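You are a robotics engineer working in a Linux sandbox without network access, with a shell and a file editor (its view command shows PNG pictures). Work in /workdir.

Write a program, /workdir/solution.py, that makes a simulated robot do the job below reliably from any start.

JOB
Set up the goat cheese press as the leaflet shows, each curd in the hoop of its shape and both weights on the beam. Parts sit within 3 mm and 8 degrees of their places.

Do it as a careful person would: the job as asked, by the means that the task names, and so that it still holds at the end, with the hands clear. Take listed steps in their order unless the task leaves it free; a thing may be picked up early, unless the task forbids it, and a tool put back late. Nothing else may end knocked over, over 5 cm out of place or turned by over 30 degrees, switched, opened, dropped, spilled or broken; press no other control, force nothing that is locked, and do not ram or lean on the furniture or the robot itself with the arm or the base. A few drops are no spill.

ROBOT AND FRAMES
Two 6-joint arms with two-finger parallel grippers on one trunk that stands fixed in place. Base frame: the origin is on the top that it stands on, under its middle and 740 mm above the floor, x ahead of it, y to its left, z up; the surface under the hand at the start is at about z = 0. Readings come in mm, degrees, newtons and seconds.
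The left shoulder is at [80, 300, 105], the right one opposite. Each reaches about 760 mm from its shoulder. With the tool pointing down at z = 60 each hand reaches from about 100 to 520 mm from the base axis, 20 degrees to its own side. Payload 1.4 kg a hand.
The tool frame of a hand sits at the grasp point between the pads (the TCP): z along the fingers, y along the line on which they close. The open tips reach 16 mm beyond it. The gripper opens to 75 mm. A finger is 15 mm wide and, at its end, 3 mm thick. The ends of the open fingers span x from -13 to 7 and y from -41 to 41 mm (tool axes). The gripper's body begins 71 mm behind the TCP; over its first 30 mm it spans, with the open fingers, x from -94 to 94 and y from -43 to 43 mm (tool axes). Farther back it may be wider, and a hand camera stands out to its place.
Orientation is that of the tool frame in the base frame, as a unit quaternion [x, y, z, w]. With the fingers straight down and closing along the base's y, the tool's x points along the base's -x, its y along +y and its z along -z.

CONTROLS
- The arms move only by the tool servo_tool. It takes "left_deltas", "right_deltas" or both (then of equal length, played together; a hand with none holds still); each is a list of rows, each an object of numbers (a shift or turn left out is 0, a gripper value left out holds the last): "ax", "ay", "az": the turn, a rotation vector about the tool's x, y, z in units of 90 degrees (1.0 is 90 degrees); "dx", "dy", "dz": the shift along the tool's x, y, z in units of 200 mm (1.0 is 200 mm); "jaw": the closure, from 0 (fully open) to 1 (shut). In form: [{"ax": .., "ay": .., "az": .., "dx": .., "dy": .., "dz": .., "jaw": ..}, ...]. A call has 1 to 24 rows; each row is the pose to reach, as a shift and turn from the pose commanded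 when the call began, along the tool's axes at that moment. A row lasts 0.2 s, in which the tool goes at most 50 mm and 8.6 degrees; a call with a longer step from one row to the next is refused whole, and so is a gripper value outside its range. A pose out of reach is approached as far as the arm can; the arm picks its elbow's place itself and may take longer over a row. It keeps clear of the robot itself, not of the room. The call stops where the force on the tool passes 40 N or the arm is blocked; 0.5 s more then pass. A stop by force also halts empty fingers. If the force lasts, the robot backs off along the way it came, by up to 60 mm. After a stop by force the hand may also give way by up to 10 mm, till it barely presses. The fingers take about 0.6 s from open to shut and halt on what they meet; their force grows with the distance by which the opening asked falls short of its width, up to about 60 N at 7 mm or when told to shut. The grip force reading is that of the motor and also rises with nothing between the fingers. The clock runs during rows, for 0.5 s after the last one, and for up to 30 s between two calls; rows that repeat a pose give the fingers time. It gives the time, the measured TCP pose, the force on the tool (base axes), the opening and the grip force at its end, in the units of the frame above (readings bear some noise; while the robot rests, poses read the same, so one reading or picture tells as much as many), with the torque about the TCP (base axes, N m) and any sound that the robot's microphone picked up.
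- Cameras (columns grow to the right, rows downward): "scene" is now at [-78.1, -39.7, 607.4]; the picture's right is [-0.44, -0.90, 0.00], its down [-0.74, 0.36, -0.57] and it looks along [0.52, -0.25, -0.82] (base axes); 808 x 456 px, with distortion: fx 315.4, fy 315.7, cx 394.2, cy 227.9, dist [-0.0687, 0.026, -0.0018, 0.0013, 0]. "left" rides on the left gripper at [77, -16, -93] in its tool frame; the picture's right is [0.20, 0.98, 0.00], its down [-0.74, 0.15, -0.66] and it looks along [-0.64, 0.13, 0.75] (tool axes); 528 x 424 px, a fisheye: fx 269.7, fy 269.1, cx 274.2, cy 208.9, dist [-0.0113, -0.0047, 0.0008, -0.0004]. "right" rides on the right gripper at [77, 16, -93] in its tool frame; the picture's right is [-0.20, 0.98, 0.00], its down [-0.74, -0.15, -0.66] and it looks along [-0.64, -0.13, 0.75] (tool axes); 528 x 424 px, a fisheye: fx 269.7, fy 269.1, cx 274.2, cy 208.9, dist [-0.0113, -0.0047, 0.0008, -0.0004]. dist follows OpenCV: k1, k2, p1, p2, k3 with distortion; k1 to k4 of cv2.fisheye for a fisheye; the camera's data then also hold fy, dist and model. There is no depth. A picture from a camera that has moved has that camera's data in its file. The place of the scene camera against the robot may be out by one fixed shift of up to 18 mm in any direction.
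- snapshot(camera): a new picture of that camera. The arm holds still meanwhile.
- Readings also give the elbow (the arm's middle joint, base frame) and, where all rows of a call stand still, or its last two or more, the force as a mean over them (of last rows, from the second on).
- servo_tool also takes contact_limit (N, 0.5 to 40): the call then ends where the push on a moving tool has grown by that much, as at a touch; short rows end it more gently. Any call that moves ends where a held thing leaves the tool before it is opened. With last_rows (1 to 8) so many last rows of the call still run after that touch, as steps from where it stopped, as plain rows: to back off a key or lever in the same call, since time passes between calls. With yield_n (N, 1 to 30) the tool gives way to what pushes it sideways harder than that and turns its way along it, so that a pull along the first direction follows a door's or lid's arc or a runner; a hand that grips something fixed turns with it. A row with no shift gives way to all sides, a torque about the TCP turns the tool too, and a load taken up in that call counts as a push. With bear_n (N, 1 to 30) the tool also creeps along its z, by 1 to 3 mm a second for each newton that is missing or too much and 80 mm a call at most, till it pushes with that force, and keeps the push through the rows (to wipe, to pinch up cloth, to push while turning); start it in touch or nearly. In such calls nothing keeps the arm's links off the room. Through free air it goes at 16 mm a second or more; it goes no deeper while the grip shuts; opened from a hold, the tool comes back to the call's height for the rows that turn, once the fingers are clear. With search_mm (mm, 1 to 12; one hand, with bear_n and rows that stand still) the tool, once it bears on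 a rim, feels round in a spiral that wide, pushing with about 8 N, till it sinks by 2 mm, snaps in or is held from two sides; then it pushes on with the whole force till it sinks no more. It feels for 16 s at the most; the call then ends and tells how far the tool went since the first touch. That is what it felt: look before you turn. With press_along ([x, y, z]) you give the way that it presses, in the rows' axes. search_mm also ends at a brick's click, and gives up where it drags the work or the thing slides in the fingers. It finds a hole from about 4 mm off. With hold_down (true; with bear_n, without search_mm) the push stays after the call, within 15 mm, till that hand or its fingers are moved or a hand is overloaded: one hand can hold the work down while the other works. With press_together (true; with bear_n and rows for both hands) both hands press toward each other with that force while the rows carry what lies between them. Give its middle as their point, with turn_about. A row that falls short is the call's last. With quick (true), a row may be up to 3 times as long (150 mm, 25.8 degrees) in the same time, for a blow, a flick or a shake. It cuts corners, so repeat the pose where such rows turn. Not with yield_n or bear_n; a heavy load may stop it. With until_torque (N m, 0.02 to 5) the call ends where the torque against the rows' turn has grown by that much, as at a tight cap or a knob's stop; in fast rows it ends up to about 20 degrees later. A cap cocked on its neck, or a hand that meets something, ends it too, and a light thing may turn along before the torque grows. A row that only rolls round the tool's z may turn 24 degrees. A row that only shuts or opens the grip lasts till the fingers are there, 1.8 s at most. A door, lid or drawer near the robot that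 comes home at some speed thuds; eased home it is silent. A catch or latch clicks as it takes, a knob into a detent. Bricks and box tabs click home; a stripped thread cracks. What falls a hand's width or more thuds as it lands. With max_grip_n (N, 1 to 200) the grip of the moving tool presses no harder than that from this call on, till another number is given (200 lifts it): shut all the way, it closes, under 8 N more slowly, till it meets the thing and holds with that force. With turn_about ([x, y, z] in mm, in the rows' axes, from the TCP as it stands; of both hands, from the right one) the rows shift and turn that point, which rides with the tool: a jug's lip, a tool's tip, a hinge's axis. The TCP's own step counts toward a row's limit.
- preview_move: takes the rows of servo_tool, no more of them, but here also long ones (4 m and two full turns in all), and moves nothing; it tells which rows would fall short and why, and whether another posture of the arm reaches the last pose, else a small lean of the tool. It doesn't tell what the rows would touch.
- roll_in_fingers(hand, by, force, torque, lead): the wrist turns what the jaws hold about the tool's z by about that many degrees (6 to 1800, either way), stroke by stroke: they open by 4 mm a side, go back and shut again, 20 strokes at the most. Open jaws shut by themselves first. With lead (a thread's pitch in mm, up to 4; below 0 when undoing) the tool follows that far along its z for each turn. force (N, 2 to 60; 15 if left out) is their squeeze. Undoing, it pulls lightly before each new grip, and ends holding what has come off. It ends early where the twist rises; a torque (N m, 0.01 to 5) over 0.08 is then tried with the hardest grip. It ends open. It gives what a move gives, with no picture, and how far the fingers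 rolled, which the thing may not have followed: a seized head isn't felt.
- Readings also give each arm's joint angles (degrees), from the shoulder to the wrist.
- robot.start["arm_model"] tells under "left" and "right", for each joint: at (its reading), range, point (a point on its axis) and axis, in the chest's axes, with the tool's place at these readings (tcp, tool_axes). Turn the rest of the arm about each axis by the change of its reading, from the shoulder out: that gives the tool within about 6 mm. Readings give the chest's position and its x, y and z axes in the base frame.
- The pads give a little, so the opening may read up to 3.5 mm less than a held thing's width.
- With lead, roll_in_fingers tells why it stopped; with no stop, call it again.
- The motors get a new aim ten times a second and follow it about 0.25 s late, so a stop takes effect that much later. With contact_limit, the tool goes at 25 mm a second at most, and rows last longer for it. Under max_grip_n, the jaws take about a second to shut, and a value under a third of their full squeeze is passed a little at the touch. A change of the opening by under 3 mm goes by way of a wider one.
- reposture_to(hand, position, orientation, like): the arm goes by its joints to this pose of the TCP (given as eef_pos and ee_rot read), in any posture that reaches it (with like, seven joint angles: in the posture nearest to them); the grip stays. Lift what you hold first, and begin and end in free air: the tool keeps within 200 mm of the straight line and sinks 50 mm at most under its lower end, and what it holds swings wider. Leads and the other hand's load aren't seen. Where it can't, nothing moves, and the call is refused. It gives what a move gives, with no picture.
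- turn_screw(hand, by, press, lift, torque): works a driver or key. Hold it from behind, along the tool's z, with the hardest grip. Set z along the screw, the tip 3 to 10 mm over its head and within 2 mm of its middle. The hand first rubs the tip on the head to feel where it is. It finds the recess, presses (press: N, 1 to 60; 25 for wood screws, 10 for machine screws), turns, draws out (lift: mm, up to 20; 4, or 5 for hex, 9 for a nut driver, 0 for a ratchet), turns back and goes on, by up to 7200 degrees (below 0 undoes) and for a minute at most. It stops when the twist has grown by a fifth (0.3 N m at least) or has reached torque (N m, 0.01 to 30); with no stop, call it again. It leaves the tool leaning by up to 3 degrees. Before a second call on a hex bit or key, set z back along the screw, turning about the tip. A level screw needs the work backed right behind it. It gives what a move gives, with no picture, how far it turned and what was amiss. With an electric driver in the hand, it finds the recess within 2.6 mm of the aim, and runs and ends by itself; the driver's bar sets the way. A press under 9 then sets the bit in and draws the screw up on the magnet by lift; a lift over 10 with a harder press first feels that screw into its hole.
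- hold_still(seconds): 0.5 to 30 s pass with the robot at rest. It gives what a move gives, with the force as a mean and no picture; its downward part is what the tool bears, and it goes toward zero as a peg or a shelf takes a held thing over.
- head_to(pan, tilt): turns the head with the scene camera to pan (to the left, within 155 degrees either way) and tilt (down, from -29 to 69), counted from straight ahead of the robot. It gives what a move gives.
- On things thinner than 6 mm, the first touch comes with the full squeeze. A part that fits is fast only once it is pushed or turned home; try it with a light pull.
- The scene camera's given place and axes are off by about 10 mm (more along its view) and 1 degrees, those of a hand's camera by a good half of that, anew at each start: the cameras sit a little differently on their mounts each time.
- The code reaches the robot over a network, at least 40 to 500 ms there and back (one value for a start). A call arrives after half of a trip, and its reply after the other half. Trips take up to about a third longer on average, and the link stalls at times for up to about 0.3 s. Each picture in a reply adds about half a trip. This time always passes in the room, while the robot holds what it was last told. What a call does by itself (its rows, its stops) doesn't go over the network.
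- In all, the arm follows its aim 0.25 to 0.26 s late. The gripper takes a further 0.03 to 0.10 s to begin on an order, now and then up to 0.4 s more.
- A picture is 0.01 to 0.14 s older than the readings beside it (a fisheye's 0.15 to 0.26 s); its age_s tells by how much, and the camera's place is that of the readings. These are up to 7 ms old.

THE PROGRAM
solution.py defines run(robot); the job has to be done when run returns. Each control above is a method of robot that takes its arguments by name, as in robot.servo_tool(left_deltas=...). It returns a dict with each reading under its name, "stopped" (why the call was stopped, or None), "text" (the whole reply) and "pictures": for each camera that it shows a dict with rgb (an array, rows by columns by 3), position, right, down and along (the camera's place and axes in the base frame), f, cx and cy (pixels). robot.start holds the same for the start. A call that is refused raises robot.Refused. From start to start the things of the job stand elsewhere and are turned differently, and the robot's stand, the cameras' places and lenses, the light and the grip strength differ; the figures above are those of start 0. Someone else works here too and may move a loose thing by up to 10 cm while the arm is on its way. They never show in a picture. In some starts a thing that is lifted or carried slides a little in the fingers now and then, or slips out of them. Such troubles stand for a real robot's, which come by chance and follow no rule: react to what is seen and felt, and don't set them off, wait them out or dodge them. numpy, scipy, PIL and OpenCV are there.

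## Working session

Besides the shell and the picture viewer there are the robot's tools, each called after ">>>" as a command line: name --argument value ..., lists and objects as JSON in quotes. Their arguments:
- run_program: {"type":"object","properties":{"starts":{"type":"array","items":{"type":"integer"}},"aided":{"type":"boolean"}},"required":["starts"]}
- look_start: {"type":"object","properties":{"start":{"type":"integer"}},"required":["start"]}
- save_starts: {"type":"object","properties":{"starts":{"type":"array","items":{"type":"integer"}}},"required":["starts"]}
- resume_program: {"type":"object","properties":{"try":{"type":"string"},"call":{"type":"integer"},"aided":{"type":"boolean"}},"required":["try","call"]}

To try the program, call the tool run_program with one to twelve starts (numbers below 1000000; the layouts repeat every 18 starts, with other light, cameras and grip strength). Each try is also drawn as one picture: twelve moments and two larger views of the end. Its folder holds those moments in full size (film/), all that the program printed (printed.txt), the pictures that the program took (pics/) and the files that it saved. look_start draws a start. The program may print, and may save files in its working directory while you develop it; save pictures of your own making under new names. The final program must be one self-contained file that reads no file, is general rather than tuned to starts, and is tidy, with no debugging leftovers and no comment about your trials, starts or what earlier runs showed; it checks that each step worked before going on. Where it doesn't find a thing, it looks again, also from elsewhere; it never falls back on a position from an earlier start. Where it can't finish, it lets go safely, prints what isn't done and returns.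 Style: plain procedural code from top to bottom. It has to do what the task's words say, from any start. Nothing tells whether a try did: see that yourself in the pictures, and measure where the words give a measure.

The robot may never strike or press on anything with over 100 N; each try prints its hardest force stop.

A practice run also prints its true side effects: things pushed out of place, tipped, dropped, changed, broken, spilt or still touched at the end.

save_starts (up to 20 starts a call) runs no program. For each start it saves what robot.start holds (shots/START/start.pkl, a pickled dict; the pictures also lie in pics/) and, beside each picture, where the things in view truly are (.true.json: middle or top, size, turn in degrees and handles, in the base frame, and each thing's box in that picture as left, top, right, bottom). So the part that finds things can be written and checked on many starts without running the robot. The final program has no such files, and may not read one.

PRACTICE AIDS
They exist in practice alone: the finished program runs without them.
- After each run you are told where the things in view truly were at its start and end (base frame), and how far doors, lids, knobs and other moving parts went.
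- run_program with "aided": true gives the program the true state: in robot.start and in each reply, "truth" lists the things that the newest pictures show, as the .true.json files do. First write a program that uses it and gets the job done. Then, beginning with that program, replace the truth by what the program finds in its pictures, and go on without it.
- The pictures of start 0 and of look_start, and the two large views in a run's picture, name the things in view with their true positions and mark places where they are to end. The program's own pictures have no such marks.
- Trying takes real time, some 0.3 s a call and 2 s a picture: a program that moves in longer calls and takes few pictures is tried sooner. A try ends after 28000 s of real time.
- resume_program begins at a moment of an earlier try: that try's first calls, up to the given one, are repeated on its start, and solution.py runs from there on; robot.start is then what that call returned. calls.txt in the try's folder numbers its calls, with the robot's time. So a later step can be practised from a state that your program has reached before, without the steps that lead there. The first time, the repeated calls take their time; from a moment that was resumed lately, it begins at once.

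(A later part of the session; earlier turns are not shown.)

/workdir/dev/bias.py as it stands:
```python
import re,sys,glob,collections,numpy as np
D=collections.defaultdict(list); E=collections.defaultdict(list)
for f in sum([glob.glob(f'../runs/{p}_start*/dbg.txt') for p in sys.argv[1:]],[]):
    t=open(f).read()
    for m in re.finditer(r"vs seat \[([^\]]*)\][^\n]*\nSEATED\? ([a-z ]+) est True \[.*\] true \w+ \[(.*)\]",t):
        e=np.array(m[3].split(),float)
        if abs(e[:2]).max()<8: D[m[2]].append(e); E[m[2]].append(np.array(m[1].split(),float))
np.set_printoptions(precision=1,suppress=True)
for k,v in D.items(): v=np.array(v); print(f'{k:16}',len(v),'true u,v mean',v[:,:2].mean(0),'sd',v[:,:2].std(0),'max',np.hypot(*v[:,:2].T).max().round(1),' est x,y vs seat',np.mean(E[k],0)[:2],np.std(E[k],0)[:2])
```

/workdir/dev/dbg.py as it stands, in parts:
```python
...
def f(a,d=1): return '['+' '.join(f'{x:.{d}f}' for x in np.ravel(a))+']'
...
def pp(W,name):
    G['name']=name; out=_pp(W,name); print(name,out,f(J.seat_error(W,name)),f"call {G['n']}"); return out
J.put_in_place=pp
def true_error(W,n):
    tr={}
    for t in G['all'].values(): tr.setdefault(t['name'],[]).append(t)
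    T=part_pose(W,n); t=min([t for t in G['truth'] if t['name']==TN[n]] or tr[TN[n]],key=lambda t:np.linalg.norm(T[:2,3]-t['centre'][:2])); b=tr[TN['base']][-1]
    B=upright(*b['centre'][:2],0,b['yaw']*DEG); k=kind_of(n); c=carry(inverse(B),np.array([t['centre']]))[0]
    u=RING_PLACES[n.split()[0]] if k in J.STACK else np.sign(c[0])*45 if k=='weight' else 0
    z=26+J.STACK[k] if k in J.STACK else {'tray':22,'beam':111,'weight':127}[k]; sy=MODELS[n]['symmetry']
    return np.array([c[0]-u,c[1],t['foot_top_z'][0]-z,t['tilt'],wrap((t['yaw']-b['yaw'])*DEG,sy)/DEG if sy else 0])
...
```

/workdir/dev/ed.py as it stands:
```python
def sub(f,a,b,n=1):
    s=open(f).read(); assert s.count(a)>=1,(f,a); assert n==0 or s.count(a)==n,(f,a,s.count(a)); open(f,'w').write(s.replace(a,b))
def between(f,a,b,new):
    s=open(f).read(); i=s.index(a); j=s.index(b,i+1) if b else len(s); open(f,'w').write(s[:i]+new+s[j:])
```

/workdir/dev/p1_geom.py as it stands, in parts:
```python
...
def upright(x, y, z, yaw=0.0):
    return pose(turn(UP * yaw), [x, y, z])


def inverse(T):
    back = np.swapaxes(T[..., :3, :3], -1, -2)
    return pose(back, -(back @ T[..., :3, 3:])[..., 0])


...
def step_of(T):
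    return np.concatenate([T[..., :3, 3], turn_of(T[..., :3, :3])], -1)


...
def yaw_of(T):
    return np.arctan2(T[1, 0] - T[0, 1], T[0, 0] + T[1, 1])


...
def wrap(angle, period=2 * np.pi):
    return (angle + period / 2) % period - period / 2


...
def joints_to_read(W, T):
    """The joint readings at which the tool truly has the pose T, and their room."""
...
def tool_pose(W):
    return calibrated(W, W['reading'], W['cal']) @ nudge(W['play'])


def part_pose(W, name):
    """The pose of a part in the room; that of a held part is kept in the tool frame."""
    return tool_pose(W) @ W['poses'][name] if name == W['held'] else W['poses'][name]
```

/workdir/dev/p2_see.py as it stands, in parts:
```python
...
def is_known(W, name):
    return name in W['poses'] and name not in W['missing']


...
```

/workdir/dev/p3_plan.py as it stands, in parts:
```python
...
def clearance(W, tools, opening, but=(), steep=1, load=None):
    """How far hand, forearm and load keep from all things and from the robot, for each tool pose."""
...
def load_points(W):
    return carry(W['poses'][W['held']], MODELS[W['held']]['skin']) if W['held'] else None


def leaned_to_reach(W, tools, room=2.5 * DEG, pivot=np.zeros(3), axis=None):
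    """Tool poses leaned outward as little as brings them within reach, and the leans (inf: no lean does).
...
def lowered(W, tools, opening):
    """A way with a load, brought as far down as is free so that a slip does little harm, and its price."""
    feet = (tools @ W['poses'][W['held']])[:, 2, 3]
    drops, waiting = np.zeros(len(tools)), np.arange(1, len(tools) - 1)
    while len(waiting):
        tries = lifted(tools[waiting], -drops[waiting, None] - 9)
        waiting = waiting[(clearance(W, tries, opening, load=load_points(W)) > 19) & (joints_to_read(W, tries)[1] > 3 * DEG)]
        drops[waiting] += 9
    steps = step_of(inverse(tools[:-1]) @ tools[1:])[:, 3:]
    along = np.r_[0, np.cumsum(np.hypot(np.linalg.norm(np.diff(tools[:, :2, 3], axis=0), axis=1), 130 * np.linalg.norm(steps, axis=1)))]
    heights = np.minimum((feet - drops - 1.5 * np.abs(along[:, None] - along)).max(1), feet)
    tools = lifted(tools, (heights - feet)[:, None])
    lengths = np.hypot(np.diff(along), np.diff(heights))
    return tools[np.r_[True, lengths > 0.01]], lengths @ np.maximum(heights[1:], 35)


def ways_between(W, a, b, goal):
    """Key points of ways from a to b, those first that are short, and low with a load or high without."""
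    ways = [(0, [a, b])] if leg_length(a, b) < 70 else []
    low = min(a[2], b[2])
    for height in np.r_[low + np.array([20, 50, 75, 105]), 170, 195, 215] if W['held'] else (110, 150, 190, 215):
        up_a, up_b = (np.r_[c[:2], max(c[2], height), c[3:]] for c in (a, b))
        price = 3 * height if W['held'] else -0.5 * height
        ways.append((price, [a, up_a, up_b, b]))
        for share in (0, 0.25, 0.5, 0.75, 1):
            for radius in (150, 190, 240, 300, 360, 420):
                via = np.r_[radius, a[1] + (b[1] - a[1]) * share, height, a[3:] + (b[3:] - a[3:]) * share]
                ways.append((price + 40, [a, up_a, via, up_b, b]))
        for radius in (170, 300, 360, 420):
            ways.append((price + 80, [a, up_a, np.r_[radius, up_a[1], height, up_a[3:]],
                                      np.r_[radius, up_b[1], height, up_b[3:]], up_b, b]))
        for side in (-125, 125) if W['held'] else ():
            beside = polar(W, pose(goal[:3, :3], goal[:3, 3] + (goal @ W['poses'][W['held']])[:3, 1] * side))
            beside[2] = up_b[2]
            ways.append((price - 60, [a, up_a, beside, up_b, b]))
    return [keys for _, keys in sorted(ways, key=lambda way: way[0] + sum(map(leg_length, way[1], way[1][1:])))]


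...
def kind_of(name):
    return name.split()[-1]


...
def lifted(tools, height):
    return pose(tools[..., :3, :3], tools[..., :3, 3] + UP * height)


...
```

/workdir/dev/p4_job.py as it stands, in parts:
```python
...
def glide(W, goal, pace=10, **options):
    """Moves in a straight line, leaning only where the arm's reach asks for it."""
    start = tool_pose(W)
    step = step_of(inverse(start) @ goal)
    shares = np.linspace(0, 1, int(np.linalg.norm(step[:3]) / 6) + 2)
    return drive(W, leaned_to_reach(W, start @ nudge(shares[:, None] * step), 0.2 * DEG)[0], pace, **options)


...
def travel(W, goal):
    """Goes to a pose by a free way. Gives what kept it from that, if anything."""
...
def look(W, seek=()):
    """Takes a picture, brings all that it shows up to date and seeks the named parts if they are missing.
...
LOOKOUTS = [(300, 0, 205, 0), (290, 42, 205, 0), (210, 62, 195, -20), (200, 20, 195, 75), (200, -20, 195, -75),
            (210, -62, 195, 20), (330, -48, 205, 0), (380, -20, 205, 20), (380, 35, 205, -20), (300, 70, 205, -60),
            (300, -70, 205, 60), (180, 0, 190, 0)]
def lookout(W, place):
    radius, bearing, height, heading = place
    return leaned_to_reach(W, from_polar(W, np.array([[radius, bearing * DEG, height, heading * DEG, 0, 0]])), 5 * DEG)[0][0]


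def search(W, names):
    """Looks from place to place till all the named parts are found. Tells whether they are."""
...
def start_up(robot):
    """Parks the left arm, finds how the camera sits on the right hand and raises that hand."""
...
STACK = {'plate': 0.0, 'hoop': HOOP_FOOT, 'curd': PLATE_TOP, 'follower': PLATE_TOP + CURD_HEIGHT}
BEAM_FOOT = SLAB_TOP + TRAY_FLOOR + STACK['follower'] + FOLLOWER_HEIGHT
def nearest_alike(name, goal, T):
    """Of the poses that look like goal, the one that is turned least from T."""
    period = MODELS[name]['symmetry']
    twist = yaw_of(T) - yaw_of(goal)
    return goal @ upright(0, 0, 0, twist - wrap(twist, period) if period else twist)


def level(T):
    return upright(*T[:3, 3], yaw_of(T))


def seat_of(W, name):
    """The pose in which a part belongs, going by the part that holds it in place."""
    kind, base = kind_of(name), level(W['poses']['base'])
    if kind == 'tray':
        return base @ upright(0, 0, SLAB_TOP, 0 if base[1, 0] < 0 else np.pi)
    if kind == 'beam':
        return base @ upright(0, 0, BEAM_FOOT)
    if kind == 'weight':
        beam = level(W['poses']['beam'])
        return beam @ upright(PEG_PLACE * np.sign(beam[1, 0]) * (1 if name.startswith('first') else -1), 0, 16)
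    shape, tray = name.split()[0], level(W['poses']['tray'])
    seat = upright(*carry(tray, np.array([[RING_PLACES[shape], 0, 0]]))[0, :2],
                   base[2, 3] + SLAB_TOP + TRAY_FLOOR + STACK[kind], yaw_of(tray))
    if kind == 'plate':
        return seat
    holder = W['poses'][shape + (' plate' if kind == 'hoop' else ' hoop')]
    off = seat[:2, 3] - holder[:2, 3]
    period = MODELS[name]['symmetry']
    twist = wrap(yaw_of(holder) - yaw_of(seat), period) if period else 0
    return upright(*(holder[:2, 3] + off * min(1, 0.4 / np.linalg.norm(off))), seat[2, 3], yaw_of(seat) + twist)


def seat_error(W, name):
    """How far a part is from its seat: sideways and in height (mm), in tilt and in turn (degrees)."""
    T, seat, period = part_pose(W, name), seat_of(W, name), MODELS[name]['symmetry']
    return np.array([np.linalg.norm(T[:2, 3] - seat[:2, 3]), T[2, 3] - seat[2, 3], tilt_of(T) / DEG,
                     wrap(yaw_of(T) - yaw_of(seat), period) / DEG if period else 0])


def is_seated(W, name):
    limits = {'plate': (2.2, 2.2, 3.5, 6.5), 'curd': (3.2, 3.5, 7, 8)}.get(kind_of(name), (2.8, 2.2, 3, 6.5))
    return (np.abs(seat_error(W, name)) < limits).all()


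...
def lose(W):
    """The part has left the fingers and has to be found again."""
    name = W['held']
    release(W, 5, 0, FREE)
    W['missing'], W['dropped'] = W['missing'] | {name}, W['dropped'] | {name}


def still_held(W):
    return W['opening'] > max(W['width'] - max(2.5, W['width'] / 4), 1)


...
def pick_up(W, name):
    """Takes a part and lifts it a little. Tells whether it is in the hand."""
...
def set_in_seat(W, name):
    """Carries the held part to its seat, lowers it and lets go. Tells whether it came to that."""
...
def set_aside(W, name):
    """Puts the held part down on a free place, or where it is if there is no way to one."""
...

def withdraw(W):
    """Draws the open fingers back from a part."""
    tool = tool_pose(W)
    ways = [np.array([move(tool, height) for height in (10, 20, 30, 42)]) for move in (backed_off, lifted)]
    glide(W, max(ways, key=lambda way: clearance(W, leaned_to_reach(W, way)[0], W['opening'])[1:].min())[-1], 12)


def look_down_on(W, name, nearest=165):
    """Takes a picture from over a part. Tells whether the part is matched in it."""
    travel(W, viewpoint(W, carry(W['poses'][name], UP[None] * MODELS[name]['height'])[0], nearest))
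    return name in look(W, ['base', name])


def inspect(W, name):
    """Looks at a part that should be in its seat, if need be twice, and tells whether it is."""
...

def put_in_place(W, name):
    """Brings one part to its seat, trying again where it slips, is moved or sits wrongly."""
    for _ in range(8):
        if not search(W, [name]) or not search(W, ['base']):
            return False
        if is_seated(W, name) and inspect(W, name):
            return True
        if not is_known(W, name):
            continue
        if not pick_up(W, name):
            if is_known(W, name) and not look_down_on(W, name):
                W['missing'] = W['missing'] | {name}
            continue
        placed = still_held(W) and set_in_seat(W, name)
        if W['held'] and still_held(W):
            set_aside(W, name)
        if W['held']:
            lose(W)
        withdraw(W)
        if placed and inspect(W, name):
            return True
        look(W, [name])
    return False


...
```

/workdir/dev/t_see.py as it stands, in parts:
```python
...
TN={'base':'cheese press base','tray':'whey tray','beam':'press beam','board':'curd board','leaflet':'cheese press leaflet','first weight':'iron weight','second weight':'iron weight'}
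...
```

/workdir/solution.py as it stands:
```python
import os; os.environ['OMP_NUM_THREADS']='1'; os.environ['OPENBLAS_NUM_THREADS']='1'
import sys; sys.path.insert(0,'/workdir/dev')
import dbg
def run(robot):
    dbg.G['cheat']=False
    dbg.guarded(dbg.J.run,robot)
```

View /workdir/v/a.png

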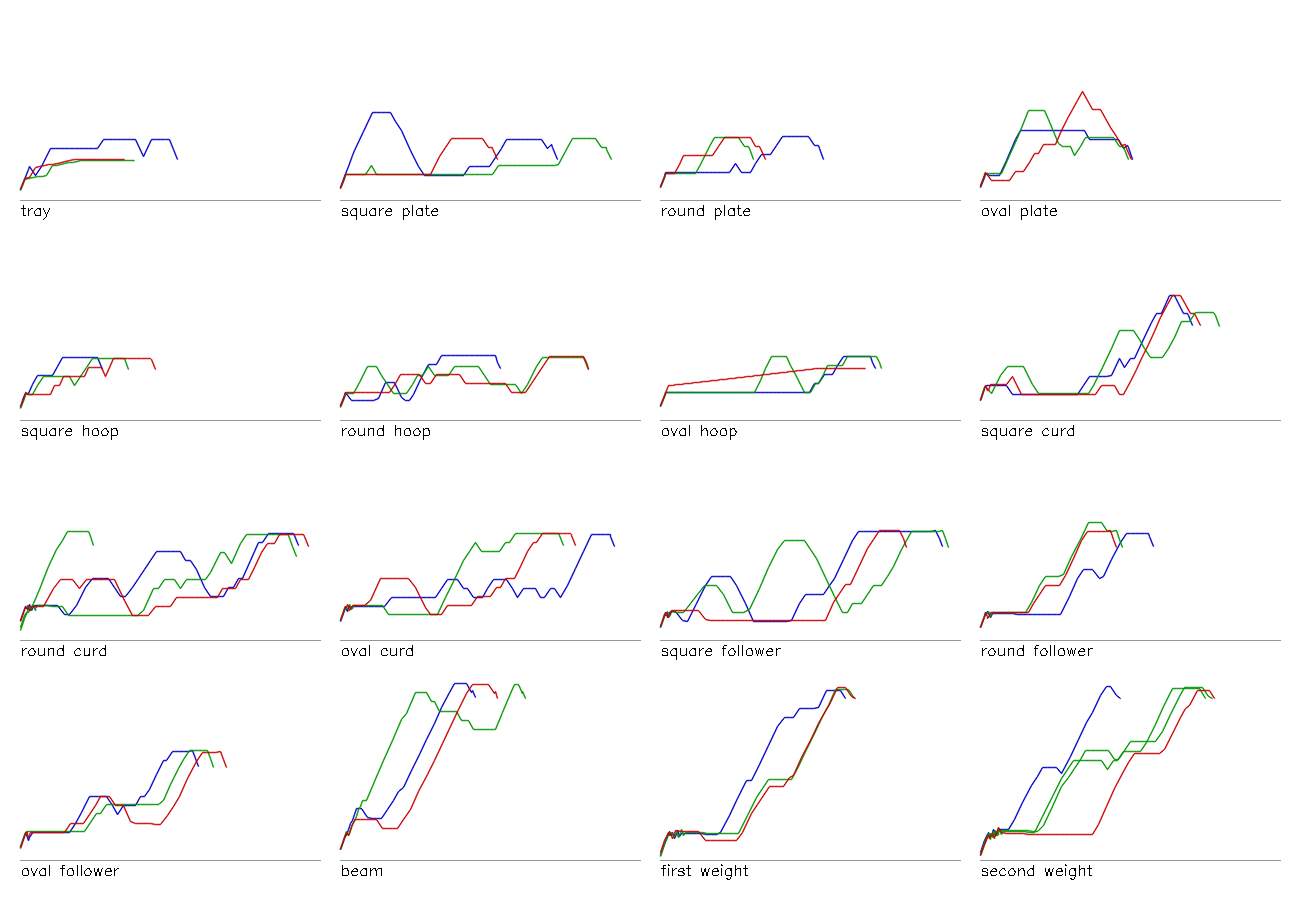

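```bash
cd /workdir/dev; export OMP_NUM_THREADS=1; python3 - <<'E'
from ed import *
between('p3_plan.py',"    drops, waiting = np.zeros(len(tools))","def ways_between(",'''    lowest, waiting = feet.copy(), np.arange(1, len(tools) - 1)
    while len(waiting):
        lower = (np.ceil(lowest[waiting] / 8) - 1) * 8
        tries = lifted(tools[waiting], (lower - feet[waiting])[:, None])
        free = (clearance(W, tries, opening, load=load_points(W)) > 18) & (joints_to_read(W, tries)[1] > 3 * DEG)
        waiting = waiting[free]
        lowest[waiting] = lower[free]
    turns = np.linalg.norm(step_of(inverse(tools[:-1]) @ tools[1:])[:, 3:], axis=1)
    steps = np.hypot(np.linalg.norm(np.diff(tools[:, :2, 3], axis=0), axis=1), 130 * turns)
    apart = np.abs(np.subtract.outer(*[np.r_[0, np.cumsum(steps)]] * 2))
    widened = np.where(apart < 55, lowest, 0).max(1)
    bridged = np.where(apart < 45, widened, np.inf).min(1)
    heights = np.minimum((bridged - 1.5 * apart).max(1), feet)
    lengths = np.hypot(steps, np.diff(heights))
    return lifted(tools, (heights - feet)[:, None])[np.r_[True, lengths > 0.01]], lengths @ np.maximum(heights[1:], 35)


''')
between('p4_job.py',"def seat_of(W, name):","def seat_error(",'''def seat_of(W, name):
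    """The pose in which a part belongs: in the part that holds it, as near its place on the base as that allows."""
    kind, base = kind_of(name), level(W['poses']['base'])
    tray = base @ upright(0, 0, SLAB_TOP, 0 if base[1, 0] < 0 else np.pi)
    if kind == 'tray':
        return tray
    if kind == 'beam':
        return base @ upright(0, 0, BEAM_FOOT)
    if kind == 'weight':
        beam = level(W['poses']['beam'])
        return beam @ upright(PEG_PLACE * np.sign(beam[1, 0]) * (1 if name.startswith('first') else -1), 0, 16)
    shape, period = name.split()[0], MODELS[name]['symmetry']
    ring = upright(RING_PLACES[shape], 0, TRAY_FLOOR + STACK[kind])
    place = nearest_alike('base', tray, W['poses']['tray']) @ ring
    holder = W['poses']['tray'] @ ring if kind == 'plate' else W['poses'][shape + (' plate' if kind == 'hoop' else ' hoop')]
    off = (place[:2, 3] - holder[:2, 3]) / 2
    off *= min(1, (0.4 if kind == 'plate' else 0.7) / (np.linalg.norm(off) + 1e-9))
    twist = wrap(yaw_of(holder) - yaw_of(place), period) if period else 0
    return upright(*(holder[:2, 3] + off), place[2, 3], yaw_of(place) + twist)


''')
between('p4_job.py',"def withdraw(W):","def look_down_on(",'''def withdraw(W):
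    """Draws the open fingers back from a part."""
    tool = tool_pose(W)
    ways = [np.array([move(tool, height) for height in (10, 20, 30, 42)]) for move in (backed_off, lifted)]
    goal = max(ways, key=lambda way: clearance(W, leaned_to_reach(W, way)[0], W['opening'])[1:].min())[-1]
    if glide(W, goal, 12):
        glide(W, goal, 8)


''')
between('p4_job.py',"def put_in_place(W, name):",None,'''def uncovered(W):
    """The seated parts on which no other one sits."""
    seated = [name for name in STEPS if name in W['seated']]
    if 'beam' in seated:
        return [name for name in seated if kind_of(name) in ('beam', 'weight')]
    tops = {name.split()[0]: name for name in seated if name != 'tray'}
    return list(tops.values()) or seated


def put_in_place(W, name):
    """One try at bringing a part to its seat. Tells whether it is there."""
    if not search(W, [name]) or not search(W, ['base']):
        return False
    if is_seated(W, name) and inspect(W, name):
        return True
    if not is_known(W, name):
        return False
    if not pick_up(W, name):
        if is_known(W, name) and not look_down_on(W, name):
            W['missing'] = W['missing'] | {name}
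        return False
    placed = still_held(W) and set_in_seat(W, name)
    if W['held'] and still_held(W):
        set_aside(W, name)
    slipped = W['held'] is not None
    if slipped:
        lose(W)
    withdraw(W)
    if placed and inspect(W, name):
        return True
    look(W, [name])
    if slipped and np.linalg.norm((W['poses'][name] - W['poses']['base'])[:2, 3]) < 200:
        for other in uncovered(W):
            inspect(W, other)
    return False


STEPS = (['tray'] + [f'{shape} {kind}' for kind in STACK for shape in ('square', 'round', 'oval')]
         + ['beam', 'first weight', 'second weight'])
TRIES = 7


def run(robot):
    W = start_up(robot)
    search(W, NAMES)
    tried, left = [], STEPS
    while left and tried.count(left[0]) < TRIES:
        tried.append(left[0])
        if put_in_place(W, left[0]) and len(left) == 1:
            for name in uncovered(W):
                if not is_seated(W, name):
                    inspect(W, name)
        left = [name for name in STEPS if name not in W['seated']]
    travel(W, lookout(W, LOOKOUTS[1]))
    if left:
        print('Not done:', ', '.join(left))
''')
sub('dbg.py',"print(name,out,f(J.seat_error(W,name)),f\"call {G['n']}\"); return out","out or print('FAILED TRY',name,f\"call {G['n']}\"); return out")
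sub('dbg.py',"    T=part_pose(W,n); t=min([t for t in G['truth'] if t['name']==TN[n]] or tr[TN[n]]","    T=part_pose(W,n); t=min([t for t in G['truth'] if t['name']==TN[n]] or tr[TN[n]]")
E
time python3 t_carry.py 012_start6 012_start7
```

```text
length, length above 45, time, gap [476.4 298.4   2.2  17.7] [688.7 472.6   5.2  21.5] [227.9 120.3   0.8  13.1]
real	1m14.083s
user	1m12.766s
sys	0m1.224s
```

View /workdir/v/a.png

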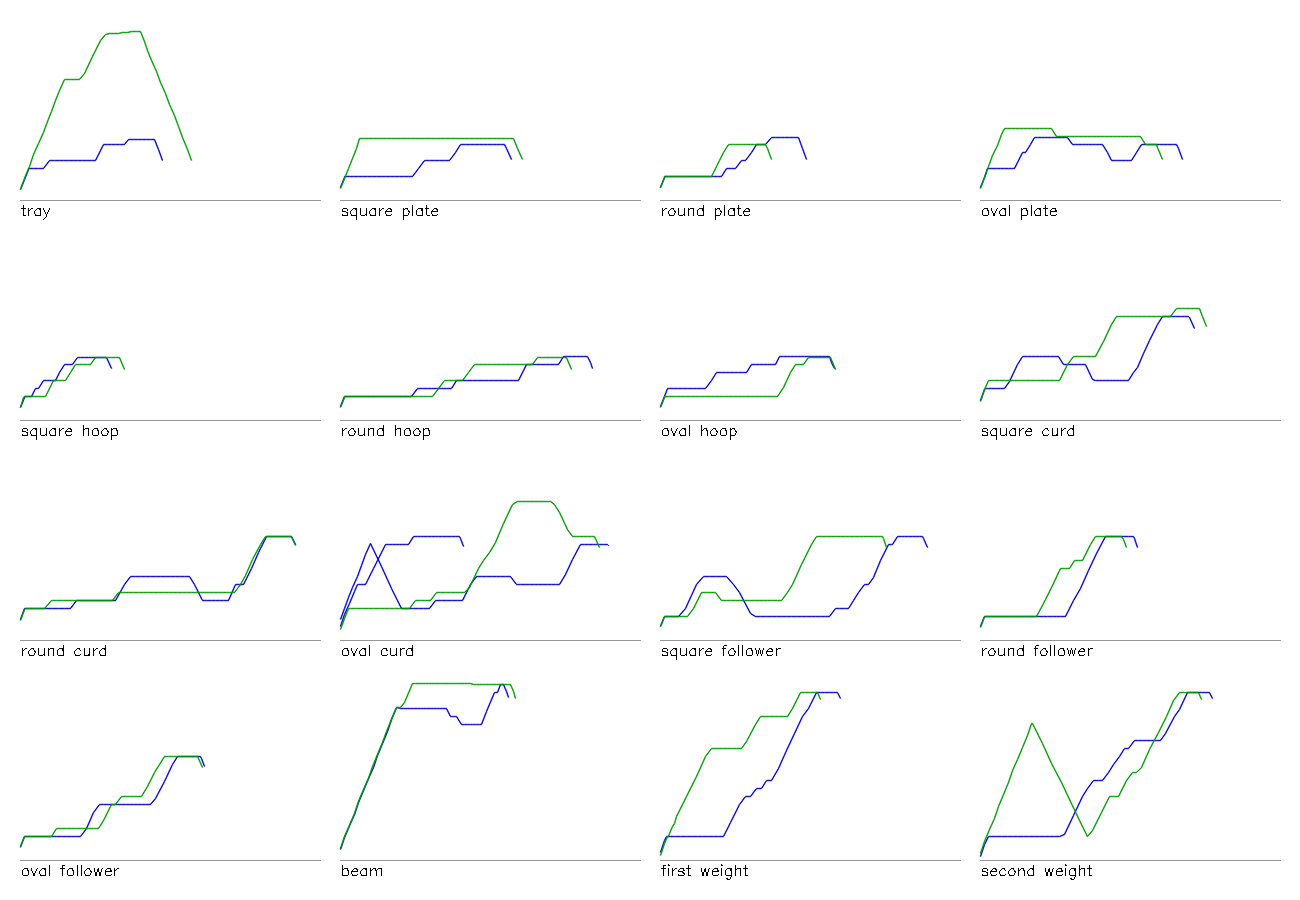

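```bash
cd /workdir/dev; sed -i 's/(joints_to_read(W, tries)\[1\] > 3 \* DEG)$/(joints_to_read(W, tries)[1] > DEG)/' p3_plan.py; grep -n "> DEG" p3_plan.py; cat > rep.sh <<'E'
#!/bin/bash
# rep.sh batch : troubles of each run
for d in /workdir/runs/$1_start*; do echo "== $(basename $d)"; grep -hE "^set_aside [a-z]|^lose  |^(close_on|line_up|inspect) -> False|STOP|REACH|^travel -> [^N]|thud|Traceback|est False|put_in_place -> False" $d/dbg.txt | sed -e 's/(right hand)//; s/; the commanded.*//; s/F \[[^]]*\]//' | cut -c1-150 | head -${2:-12}; done
E
chmod +x rep.sh
```

```text
121:        free = (clearance(W, tries, opening, load=load_points(W)) > 18) & (joints_to_read(W, tries)[1] > DEG)
```

>>> run_program --starts '[19,27,28,29,30,31]' --aided true

```text
start 19: the program ran to its end; ended at 801 s after 444 calls; force stops 0; side effects: none; picture: runs/013_start19/film.png
truly, at the start (base frame, mm): cheese press base middle [279.0, -271.0, 76.0], turned -85.0 degrees; whey tray middle [450.0, -101.0, 8.0], turned -87.0 degrees; round drain plate middle [257.0, -45.0, 8.0], turned -85.0 degrees; round cheese hoop middle [255.0, -622.0, 25.0], turned -103.0 degrees; round curd middle [437.0, -707.0, 23.0], turned -77.0 degrees; round follower middle [263.0, 81.0, 20.0], turned -96.0 degrees; oval drain plate middle [161.0, -508.0, 8.0], turned -79.0 degrees; oval cheese hoop middle [187.0, 33.0, 25.0], turned -88.0 degrees; oval curd middle [522.0, -698.0, 23.0], turned -93.0 degrees; oval follower middle [334.0, -601.0, 20.0], turned -99.0 degrees; square drain plate middle [340.0, -38.0, 8.0], turned -90.0 degrees; square cheese hoop middle [311.0, -522.0, 25.0], turned -82.0 degrees; square follower middle [271.0, 173.0, 20.0], turned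 -118.0 degrees; press beam middle [439.0, -421.0, 20.0], turned -92.0 degrees; iron weight middle [444.0, 95.0, 16.0], turned -56.0 degrees; iron weight middle [527.0, -440.0, 16.0], turned -62.0 degrees
truly, at the end (base frame, mm): cheese press base middle [279.0, -271.0, 76.0], turned -85.0 degrees; whey tray middle [278.0, -272.0, 29.0], turned -85.0 degrees; round drain plate middle [272.0, -194.0, 33.0], turned -173.0 degrees; round cheese hoop middle [273.0, -194.0, 58.0], turned -40.0 degrees; round follower middle [273.0, -194.0, 91.0], turned -130.0 degrees; oval drain plate middle [278.0, -274.0, 33.0], turned 95.0 degrees; oval cheese hoop middle [278.0, -273.0, 58.0], turned -85.0 degrees; oval follower middle [278.0, -274.0, 91.0], turned -85.0 degrees; square drain plate middle [286.0, -350.0, 33.0], turned 5.0 degrees; square cheese hoop middle [286.0, -349.0, 58.0], turned 95.0 degrees; square follower middle [286.0, -350.0, 91.0], turned -174.0 degrees; press beam middle [280.0, -271.0, 131.0], turned -85.0 degrees; iron weight middle [284.0, -316.0, 142.0], turned -115.0 degrees; iron weight middle [276.0, -227.0, 142.0], turned -26.0 degrees; cheese press leaflet middle [648.0, -56.0, 133.0], turned -98.0 degrees
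FAILED TRY square plate call 46
real 1150 sim 801.2 calls 444 looks 126

start 27: the program ran to its end; ended at 863 s after 481 calls; force stops 0; side effects: none; picture: runs/013_start27/film.png
truly, at the start (base frame, mm): cheese press base middle [301.0, -296.0, 76.0], turned -92.0 degrees; whey tray middle [453.0, -115.0, 8.0], turned -89.0 degrees; round drain plate middle [237.0, -85.0, 8.0], turned -74.0 degrees; round cheese hoop middle [195.0, -604.0, 25.0], turned -97.0 degrees; round curd middle [284.0, -734.0, 23.0], turned -93.0 degrees; round follower middle [351.0, 53.0, 20.0], turned -82.0 degrees; oval drain plate middle [157.0, -496.0, 8.0], turned -90.0 degrees; oval cheese hoop middle [183.0, 70.0, 25.0], turned -79.0 degrees; oval curd middle [367.0, -750.0, 23.0], turned -109.0 degrees; oval follower middle [353.0, -602.0, 20.0], turned -114.0 degrees; square drain plate middle [346.0, -44.0, 8.0], turned -78.0 degrees; square cheese hoop middle [274.0, -511.0, 25.0], turned -97.0 degrees; square curd middle [200.0, -719.0, 23.0], turned -96.0 degrees; square follower middle [375.0, 134.0, 20.0], turned -57.0 degrees; press beam middle [476.0, -418.0, 20.0], turned -93.0 degrees; iron weight middle [472.0, 90.0, 16.0], turned -65.0 degrees
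truly, at the end (base frame, mm): cheese press base middle [301.0, -296.0, 76.0], turned -92.0 degrees; whey tray middle [301.0, -296.0, 29.0], turned -92.0 degrees; round drain plate middle [303.0, -219.0, 33.0], turned -164.0 degrees; round cheese hoop middle [304.0, -219.0, 58.0], turned -71.0 degrees; round follower middle [304.0, -219.0, 91.0], turned -121.0 degrees; oval drain plate middle [301.0, -298.0, 33.0], turned 88.0 degrees; oval cheese hoop middle [301.0, -298.0, 58.0], turned -91.0 degrees; oval follower middle [301.0, -298.0, 91.0], turned -91.0 degrees; square drain plate middle [299.0, -374.0, 33.0], turned 179.0 degrees; square cheese hoop middle [299.0, -374.0, 58.0], turned -1.0 degrees; square follower middle [300.0, -375.0, 91.0], turned -92.0 degrees; press beam middle [301.0, -296.0, 131.0], turned -92.0 degrees; iron weight middle [301.0, -341.0, 142.0], turned -113.0 degrees; iron weight middle [303.0, -250.0, 142.0], turned -79.0 degrees; cheese press leaflet middle [626.0, -125.0, 133.0], turned -88.0 degrees
real 1252 sim 862.5 calls 481 looks 135

start 28: the program ran to its end; ended at 1059 s after 545 calls; force stops 0; side effects: none; picture: runs/013_start28/film.png
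truly, at the start (base frame, mm): cheese press base middle [255.0, -268.0, 76.0], turned -92.0 degrees; whey tray middle [481.0, -98.0, 8.0], turned -82.0 degrees; round drain plate middle [247.0, -52.0, 8.0], turned -87.0 degrees; round cheese hoop middle [246.0, -622.0, 25.0], turned -88.0 degrees; round curd middle [272.0, -720.0, 23.0], turned -85.0 degrees; round follower middle [354.0, 70.0, 20.0], turned -110.0 degrees; oval drain plate middle [232.0, -505.0, 8.0], turned -84.0 degrees; oval cheese hoop middle [149.0, -26.0, 25.0], turned -99.0 degrees; oval curd middle [357.0, -723.0, 23.0], turned -101.0 degrees; oval follower middle [344.0, -584.0, 20.0], turned -87.0 degrees; square drain plate middle [356.0, -51.0, 8.0], turned -108.0 degrees; square cheese hoop middle [330.0, -507.0, 25.0], turned -99.0 degrees; square curd middle [187.0, -717.0, 23.0], turned -88.0 degrees; square follower middle [383.0, 163.0, 20.0], turned -85.0 degrees; press beam middle [440.0, -427.0, 20.0], turned -87.0 degrees; iron weight middle [518.0, 87.0, 16.0], turned -119.0 degrees
truly, at the end (base frame, mm): cheese press base middle [255.0, -268.0, 76.0], turned -92.0 degrees; whey tray middle [254.0, -268.0, 29.0], turned -92.0 degrees; round drain plate middle [256.0, -190.0, 33.0], turned 169.0 degrees; round cheese hoop middle [256.0, -190.0, 58.0], turned -49.0 degrees; round follower middle [257.0, -189.0, 91.0], turned -139.0 degrees; oval drain plate middle [254.0, -270.0, 33.0], turned 88.0 degrees; oval cheese hoop middle [254.0, -270.0, 58.0], turned -92.0 degrees; oval follower middle [255.0, -269.0, 91.0], turned -91.0 degrees; square drain plate middle [251.0, -346.0, 33.0], turned -91.0 degrees; square cheese hoop middle [251.0, -346.0, 58.0], turned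 -1.0 degrees; square follower middle [252.0, -346.0, 91.0], turned 178.0 degrees; press beam middle [256.0, -268.0, 131.0], turned 88.0 degrees; iron weight middle [258.0, -223.0, 142.0], turned -170.0 degrees; iron weight middle [254.0, -314.0, 142.0], turned -93.0 degrees; cheese press leaflet middle [683.0, -99.0, 133.0], turned -93.0 degrees
FAILED TRY round curd call 278
FAILED TRY first weight call 463
FAILED TRY first weight call 476
real 1482 sim 1058.4 calls 545 looks 151

start 29: the program ran to its end; ended at 843 s after 434 calls; force stops 0; side effects: none; picture: runs/013_start29/film.png
truly, at the start (base frame, mm): cheese press base middle [282.0, -281.0, 76.0], turned -94.0 degrees; whey tray middle [464.0, -98.0, 8.0], turned -98.0 degrees; round drain plate middle [241.0, -56.0, 8.0], turned -97.0 degrees; round cheese hoop middle [336.0, -519.0, 25.0], turned -88.0 degrees; round curd middle [367.0, -730.0, 23.0], turned -70.0 degrees; round follower middle [343.0, 15.0, 20.0], turned -114.0 degrees; oval drain plate middle [153.0, -451.0, 8.0], turned -115.0 degrees; oval cheese hoop middle [269.0, 38.0, 25.0], turned -90.0 degrees; oval curd middle [450.0, -711.0, 23.0], turned -86.0 degrees; oval follower middle [290.0, -604.0, 20.0], turned -102.0 degrees; square drain plate middle [353.0, -66.0, 8.0], turned -88.0 degrees; square cheese hoop middle [239.0, -508.0, 25.0], turned -123.0 degrees; square curd middle [284.0, -748.0, 23.0], turned -73.0 degrees; square follower middle [343.0, 109.0, 20.0], turned -56.0 degrees; press beam middle [480.0, -461.0, 20.0], turned -90.0 degrees; iron weight middle [442.0, 121.0, 16.0], turned -80.0 degrees
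truly, at the end (base frame, mm): cheese press base middle [282.0, -281.0, 76.0], turned -94.0 degrees; whey tray middle [282.0, -281.0, 29.0], turned -94.0 degrees; round drain plate middle [287.0, -204.0, 33.0], turned 150.0 degrees; round cheese hoop middle [287.0, -204.0, 58.0], turned -98.0 degrees; round follower middle [286.0, -204.0, 91.0], turned -136.0 degrees; oval drain plate middle [281.0, -283.0, 33.0], turned 86.0 degrees; oval cheese hoop middle [281.0, -283.0, 58.0], turned -94.0 degrees; oval follower middle [280.0, -283.0, 91.0], turned -94.0 degrees; square drain plate middle [277.0, -359.0, 33.0], turned 176.0 degrees; square cheese hoop middle [277.0, -359.0, 58.0], turned -3.0 degrees; square follower middle [277.0, -359.0, 91.0], turned -93.0 degrees; press beam middle [282.0, -282.0, 131.0], turned 86.0 degrees; iron weight middle [279.0, -327.0, 142.0], turned -128.0 degrees; iron weight middle [284.0, -238.0, 142.0], turned -63.0 degrees; cheese press leaflet middle [658.0, -62.0, 133.0], turned -94.0 degrees
real 1221 sim 843.2 calls 434 looks 125

start 30: the program ran to its end; ended at 889 s after 469 calls; force stops 0; side effects: none; picture: runs/013_start30/film.png
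truly, at the start (base frame, mm): cheese press base middle [259.0, -285.0, 76.0], turned -94.0 degrees; whey tray middle [481.0, -99.0, 8.0], turned -89.0 degrees; round drain plate middle [153.0, -54.0, 8.0], turned -52.0 degrees; round cheese hoop middle [176.0, -612.0, 25.0], turned -73.0 degrees; round curd middle [280.0, -727.0, 23.0], turned -84.0 degrees; round follower middle [272.0, 28.0, 20.0], turned -94.0 degrees; oval drain plate middle [223.0, -516.0, 8.0], turned -91.0 degrees; oval cheese hoop middle [167.0, 49.0, 25.0], turned -91.0 degrees; oval curd middle [365.0, -729.0, 23.0], turned -100.0 degrees; oval follower middle [323.0, -609.0, 20.0], turned -92.0 degrees; square drain plate middle [345.0, -49.0, 8.0], turned -85.0 degrees; square cheese hoop middle [327.0, -517.0, 25.0], turned -95.0 degrees; square curd middle [195.0, -726.0, 23.0], turned -87.0 degrees; square follower middle [227.0, 152.0, 20.0], turned -84.0 degrees; press beam middle [445.0, -415.0, 20.0], turned -98.0 degrees; iron weight middle [461.0, 77.0, 16.0], turned -61.0 degrees
truly, at the end (base frame, mm): cheese press base middle [259.0, -285.0, 76.0], turned -94.0 degrees; whey tray middle [257.0, -285.0, 29.0], turned -94.0 degrees; round drain plate middle [263.0, -207.0, 33.0], turned -173.0 degrees; round cheese hoop middle [263.0, -207.0, 58.0], turned -40.0 degrees; round follower middle [263.0, -208.0, 91.0], turned -143.0 degrees; oval drain plate middle [257.0, -286.0, 33.0], turned -93.0 degrees; oval cheese hoop middle [257.0, -286.0, 58.0], turned -93.0 degrees; oval follower middle [258.0, -286.0, 91.0], turned -93.0 degrees; square drain plate middle [252.0, -363.0, 33.0], turned 176.0 degrees; square cheese hoop middle [253.0, -362.0, 58.0], turned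 -4.0 degrees; square follower middle [254.0, -362.0, 91.0], turned 176.0 degrees; press beam middle [259.0, -286.0, 131.0], turned 86.0 degrees; iron weight middle [257.0, -331.0, 142.0], turned -108.0 degrees; iron weight middle [261.0, -241.0, 142.0], turned -26.0 degrees; cheese press leaflet middle [677.0, -8.0, 133.0], turned -88.0 degrees
real 1296 sim 889.3 calls 469 looks 135

start 31: the program ran to its end; ended at 785 s after 475 calls; force stops 0; side effects: none; picture: runs/013_start31/film.png
truly, at the start (base frame, mm): cheese press base middle [275.0, -288.0, 76.0], turned -83.0 degrees; whey tray middle [459.0, -128.0, 8.0], turned -86.0 degrees; round drain plate middle [228.0, -63.0, 8.0], turned -90.0 degrees; round cheese hoop middle [256.0, -614.0, 25.0], turned -95.0 degrees; round curd middle [371.0, -730.0, 23.0], turned -93.0 degrees; round follower middle [236.0, 21.0, 20.0], turned -50.0 degrees; oval drain plate middle [145.0, -410.0, 8.0], turned -88.0 degrees; oval cheese hoop middle [138.0, 13.0, 25.0], turned -84.0 degrees; oval curd middle [454.0, -744.0, 23.0], turned -109.0 degrees; oval follower middle [257.0, -530.0, 20.0], turned -86.0 degrees; square drain plate middle [353.0, -60.0, 8.0], turned -74.0 degrees; square cheese hoop middle [345.0, -494.0, 25.0], turned -88.0 degrees; square curd middle [287.0, -715.0, 23.0], turned -96.0 degrees; square follower middle [353.0, 123.0, 20.0], turned -113.0 degrees; press beam middle [463.0, -449.0, 20.0], turned -95.0 degrees; iron weight middle [478.0, 67.0, 16.0], turned -67.0 degrees
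truly, at the end (base frame, mm): cheese press base middle [275.0, -288.0, 76.0], turned -83.0 degrees; whey tray middle [275.0, -287.0, 29.0], turned -83.0 degrees; round drain plate middle [265.0, -210.0, 33.0], turned -179.0 degrees; round cheese hoop middle [266.0, -211.0, 58.0], turned -66.0 degrees; round follower middle [266.0, -211.0, 91.0], turned -93.0 degrees; oval drain plate middle [274.0, -288.0, 33.0], turned -83.0 degrees; oval cheese hoop middle [274.0, -288.0, 58.0], turned 97.0 degrees; oval follower middle [275.0, -289.0, 91.0], turned -83.0 degrees; square drain plate middle [284.0, -365.0, 33.0], turned -173.0 degrees; square cheese hoop middle [285.0, -365.0, 58.0], turned 7.0 degrees; square follower middle [285.0, -366.0, 91.0], turned -173.0 degrees; press beam middle [275.0, -287.0, 131.0], turned -83.0 degrees; iron weight middle [269.0, -242.0, 142.0], turned -84.0 degrees; iron weight middle [279.0, -332.0, 142.0], turned -86.0 degrees; cheese press leaflet middle [642.0, -40.0, 133.0], turned -94.0 degrees
real 1187 sim 784.6 calls 475 looks 138
```

```bash
cd /workdir/dev; ./rep.sh 013; python3 bias.py 013; ls ../runs/013_start19 | grep -vE "look_|state_"; cat > build.py <<'E'
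"""concatenates the four parts into /workdir/solution.py"""
import re
parts=[open(f'/workdir/dev/{n}.py').read() for n in ('p1_geom','p2_see','p3_plan','p4_job')]
out=parts[0].rstrip()+'\n'+''.join('\n\n'+re.sub(r'^from p\d_\w+ import \*\n+','',p).rstrip()+'\n' for p in parts[1:])
open('/workdir/solution.py','w').write(out); print(len(out.split('\n')),'lines; longest',max(map(len,out.split('\n'))))
E
```

```text
== 013_start19
put_in_place -> False
  #379 t694 8r 53.4mm   -> [283.6 -268.8 172.5]  op 57.5 0.1  REACH: row 1 (row 1: joint 4 at its end (1 is at the shoulder); short by 9.0 mm and 0.0 
  #380 t695 8r 51.9mm   -> [282.8 -268.7 172.1]  op 57.5 0.2  REACH: row 1 (row 1: joint 4 at its end (1 is at the shoulder); short by 9.0 mm and 0.0 
travel -> fell short
  #414 t748 11r 56.9mm   -> [273.6 -234.1 196.3]  op 62.6 0.0  REACH: row 3 (row 3: joint 4 at its end (1 is at the shoulder); short by 5.0 mm and 2.0
  #415 t749 10r 45.4mm   -> [274.3 -234.2 195.8]  op 62.6 0.1  REACH: row 1 (row 1: joint 4 at its end (1 is at the shoulder); short by 3.0 mm and 2.0
travel -> fell short
  #441 t796 13r 61.8mm   -> [284.7 -319.9 199.7]  op 62.0 0.0  REACH: row 5 (row 5: joint 4 at its end (1 is at the shoulder); short by 4.0 mm and 3.0
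  #442 t797 11r 39.9mm   -> [284.8 -319.9 199.7]  op 62.0 0.0  REACH: row 1 (row 1: joint 4 at its end (1 is at the shoulder); short by 10.0 mm and 0.
travel -> fell short
== 013_start27
  #451 t808 12r 53.7mm   -> [310.1 -254.6 200.2]  op 62.3 0.1  REACH: row 5 (row 5: joint 4 at its end (1 is at the shoulder); short by 7.0 mm and 5.0
  #452 t808 9r 32.9mm   -> [310.1 -254.7 200.3]  op 62.3 0.0  REACH: row 1 (row 1: joint 4 at its end (1 is at the shoulder); short by 3.0 mm and 2.0 
travel -> fell short
  #478 t858 16r 58.7mm   -> [307.9 -330.3 201.3]  op 62.8 0.0  REACH: row 8 (row 8: joint 4 at its end (1 is at the shoulder); short by 6.0 mm and 5.0
  #479 t859 10r 29.3mm   -> [307.9 -329.8 200.5]  op 62.8 0.1  REACH: row 1 (row 1: joint 4 at its end (1 is at the shoulder); short by 3.0 mm and 2.0
travel -> fell short
== 013_start28
close_on -> False
put_in_place -> False
close_on -> False
  #462 t917 16r 155.5mm   -> [458.5 50.2 103.0]  op 70.5 0.0 STOP stopped in row 9 : the arm was blocked (upper arm on something outside)
travel -> stopped in row 9 : the arm was blocked (upper arm on something outside)
put_in_place -> False
travel -> fell short
  #471 t934 5r 11.9mm   -> [481.2 106.1 74.3]  op 70.5 0.0 STOP stopped in row 2 : the arm was blocked
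  #472 t935 6r 40.4mm  {'contact_limit': 18} -> [483.0 106.5 72.1]  op 70.5 0.0  REACH: row 1 (row 1: joint 3 at its end (1 is at the shoulder); short
close_on -> False
  #474 t939 15r 162.8mm   -> [445.2 65.9 91.4]  op 70.5 0.1  REACH: row 5 (row 5: joint 3, 4 at its end (1 is at the shoulder); short by 10.0 mm and 3
  #475 t942 13r 115.1mm   -> [431.2 30.6 78.2]  op 70.5 0.1  REACH: row 7 (row 7: joint 4 at its end (1 is at the shoulder); short by 16.0 mm and 6.0 
== 013_start29
== 013_start30
  #435 t831 11r 47.2mm   -> [267.2 -243.4 200.4]  op 62.2 0.0  REACH: row 5 (row 5: joint 4 at its end (1 is at the shoulder); short by 10.0 mm and 7.
  #436 t832 10r 30.3mm   -> [267.3 -243.2 201.3]  op 62.2 0.0  REACH: row 1 (row 1: joint 4 at its end (1 is at the shoulder); short by 10.0 mm and 0.
travel -> fell short
  #466 t884 13r 51.8mm   -> [263.4 -340.8 204.2]  op 62.0 0.0  REACH: row 7 (row 7: joint 4 at its end (1 is at the shoulder); short by 9.0 mm and 8.0
  #467 t885 9r 26.1mm   -> [263.4 -340.8 204.2]  op 62.0 0.0  REACH: row 1 (row 1: joint 4 at its end (1 is at the shoulder); short by 11.0 mm and 0.0
travel -> fell short
== 013_start31
tray             6 true u,v mean [ 0.7 -0.8] sd [0.5 0.4] max 1.4  est x,y vs seat [-0.6 -0.5] [0.2 0.5]
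square plate     6 true u,v mean [ 0.3 -0.6] sd [0.8 0.7] max 1.6  est x,y vs seat [-0.5  0.2] [0.7 0.4]
round plate      6 true u,v mean [ 0.1 -1. ] sd [0.5 0.8] max 2.4  est x,y vs seat [-0.4 -0.1] [0.2 0.3]
oval plate       6 true u,v mean [ 0.5 -0.6] sd [0.8 0.7] max 1.9  est x,y vs seat [-0.3 -0.2] [0.2 0.7]
square hoop      6 true u,v mean [-0.1 -0.5] sd [0.4 0.8] max 1.6  est x,y vs seat [-0.1  0.2] [0.5 0.4]
round hoop       6 true u,v mean [ 0.3 -1. ] sd [0.5 0.6] max 1.7  est x,y vs seat [-0.3 -0.4] [0.5 0.5]
oval hoop        6 true u,v mean [ 0.5 -1.3] sd [0.8 0.4] max 2.2  est x,y vs seat [-0.8  0. ] [0.3 0.3]
square curd      6 true u,v mean [-0.3 -0.3] sd [0.7 0.6] max 1.6  est x,y vs seat [ 0.1 -0.1] [0.4 0.5]
round curd       6 true u,v mean [ 0.1 -0.7] sd [0.5 0.7] max 1.7  est x,y vs seat [-0.1  0. ] [0.4 0.2]
oval curd        6 true u,v mean [ 0.  -0.7] sd [0.  0.7] max 1.9  est x,y vs seat [-0.1  0.1] [0.3 0.5]
square follower  6 true u,v mean [0.4 0.2] sd [0.7 0.5] max 1.3  est x,y vs seat [ 0.6 -0.2] [0.3 0.5]
round follower   6 true u,v mean [ 0.7 -0.8] sd [0.3 1.2] max 2.7  est x,y vs seat [-0.3 -0.2] [0.5 0.3]
oval follower    6 true u,v mean [ 0.5 -1.2] sd [0.7 0.6] max 2.3  est x,y vs seat [-0.4 -0.2] [0.2 0.3]
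beam             6 true u,v mean [0. 0.] sd [0.8 0.6] max 1.0  est x,y vs seat [-0.1 -0.1] [0.6 0.9]
first weight     3 true u,v mean [-0.2  0.6] sd [0.9 0.7] max 1.4  est x,y vs seat [0.2 0.2] [0.8 0.5]
second weight    6 true u,v mean [0.2 0.9] sd [0.8 0.7] max 1.6  est x,y vs seat [ 0.4 -0.3] [0.8 0.2]
calls.txt
dbg.txt
film
film.png
pics
printed.txt
solution.py
```

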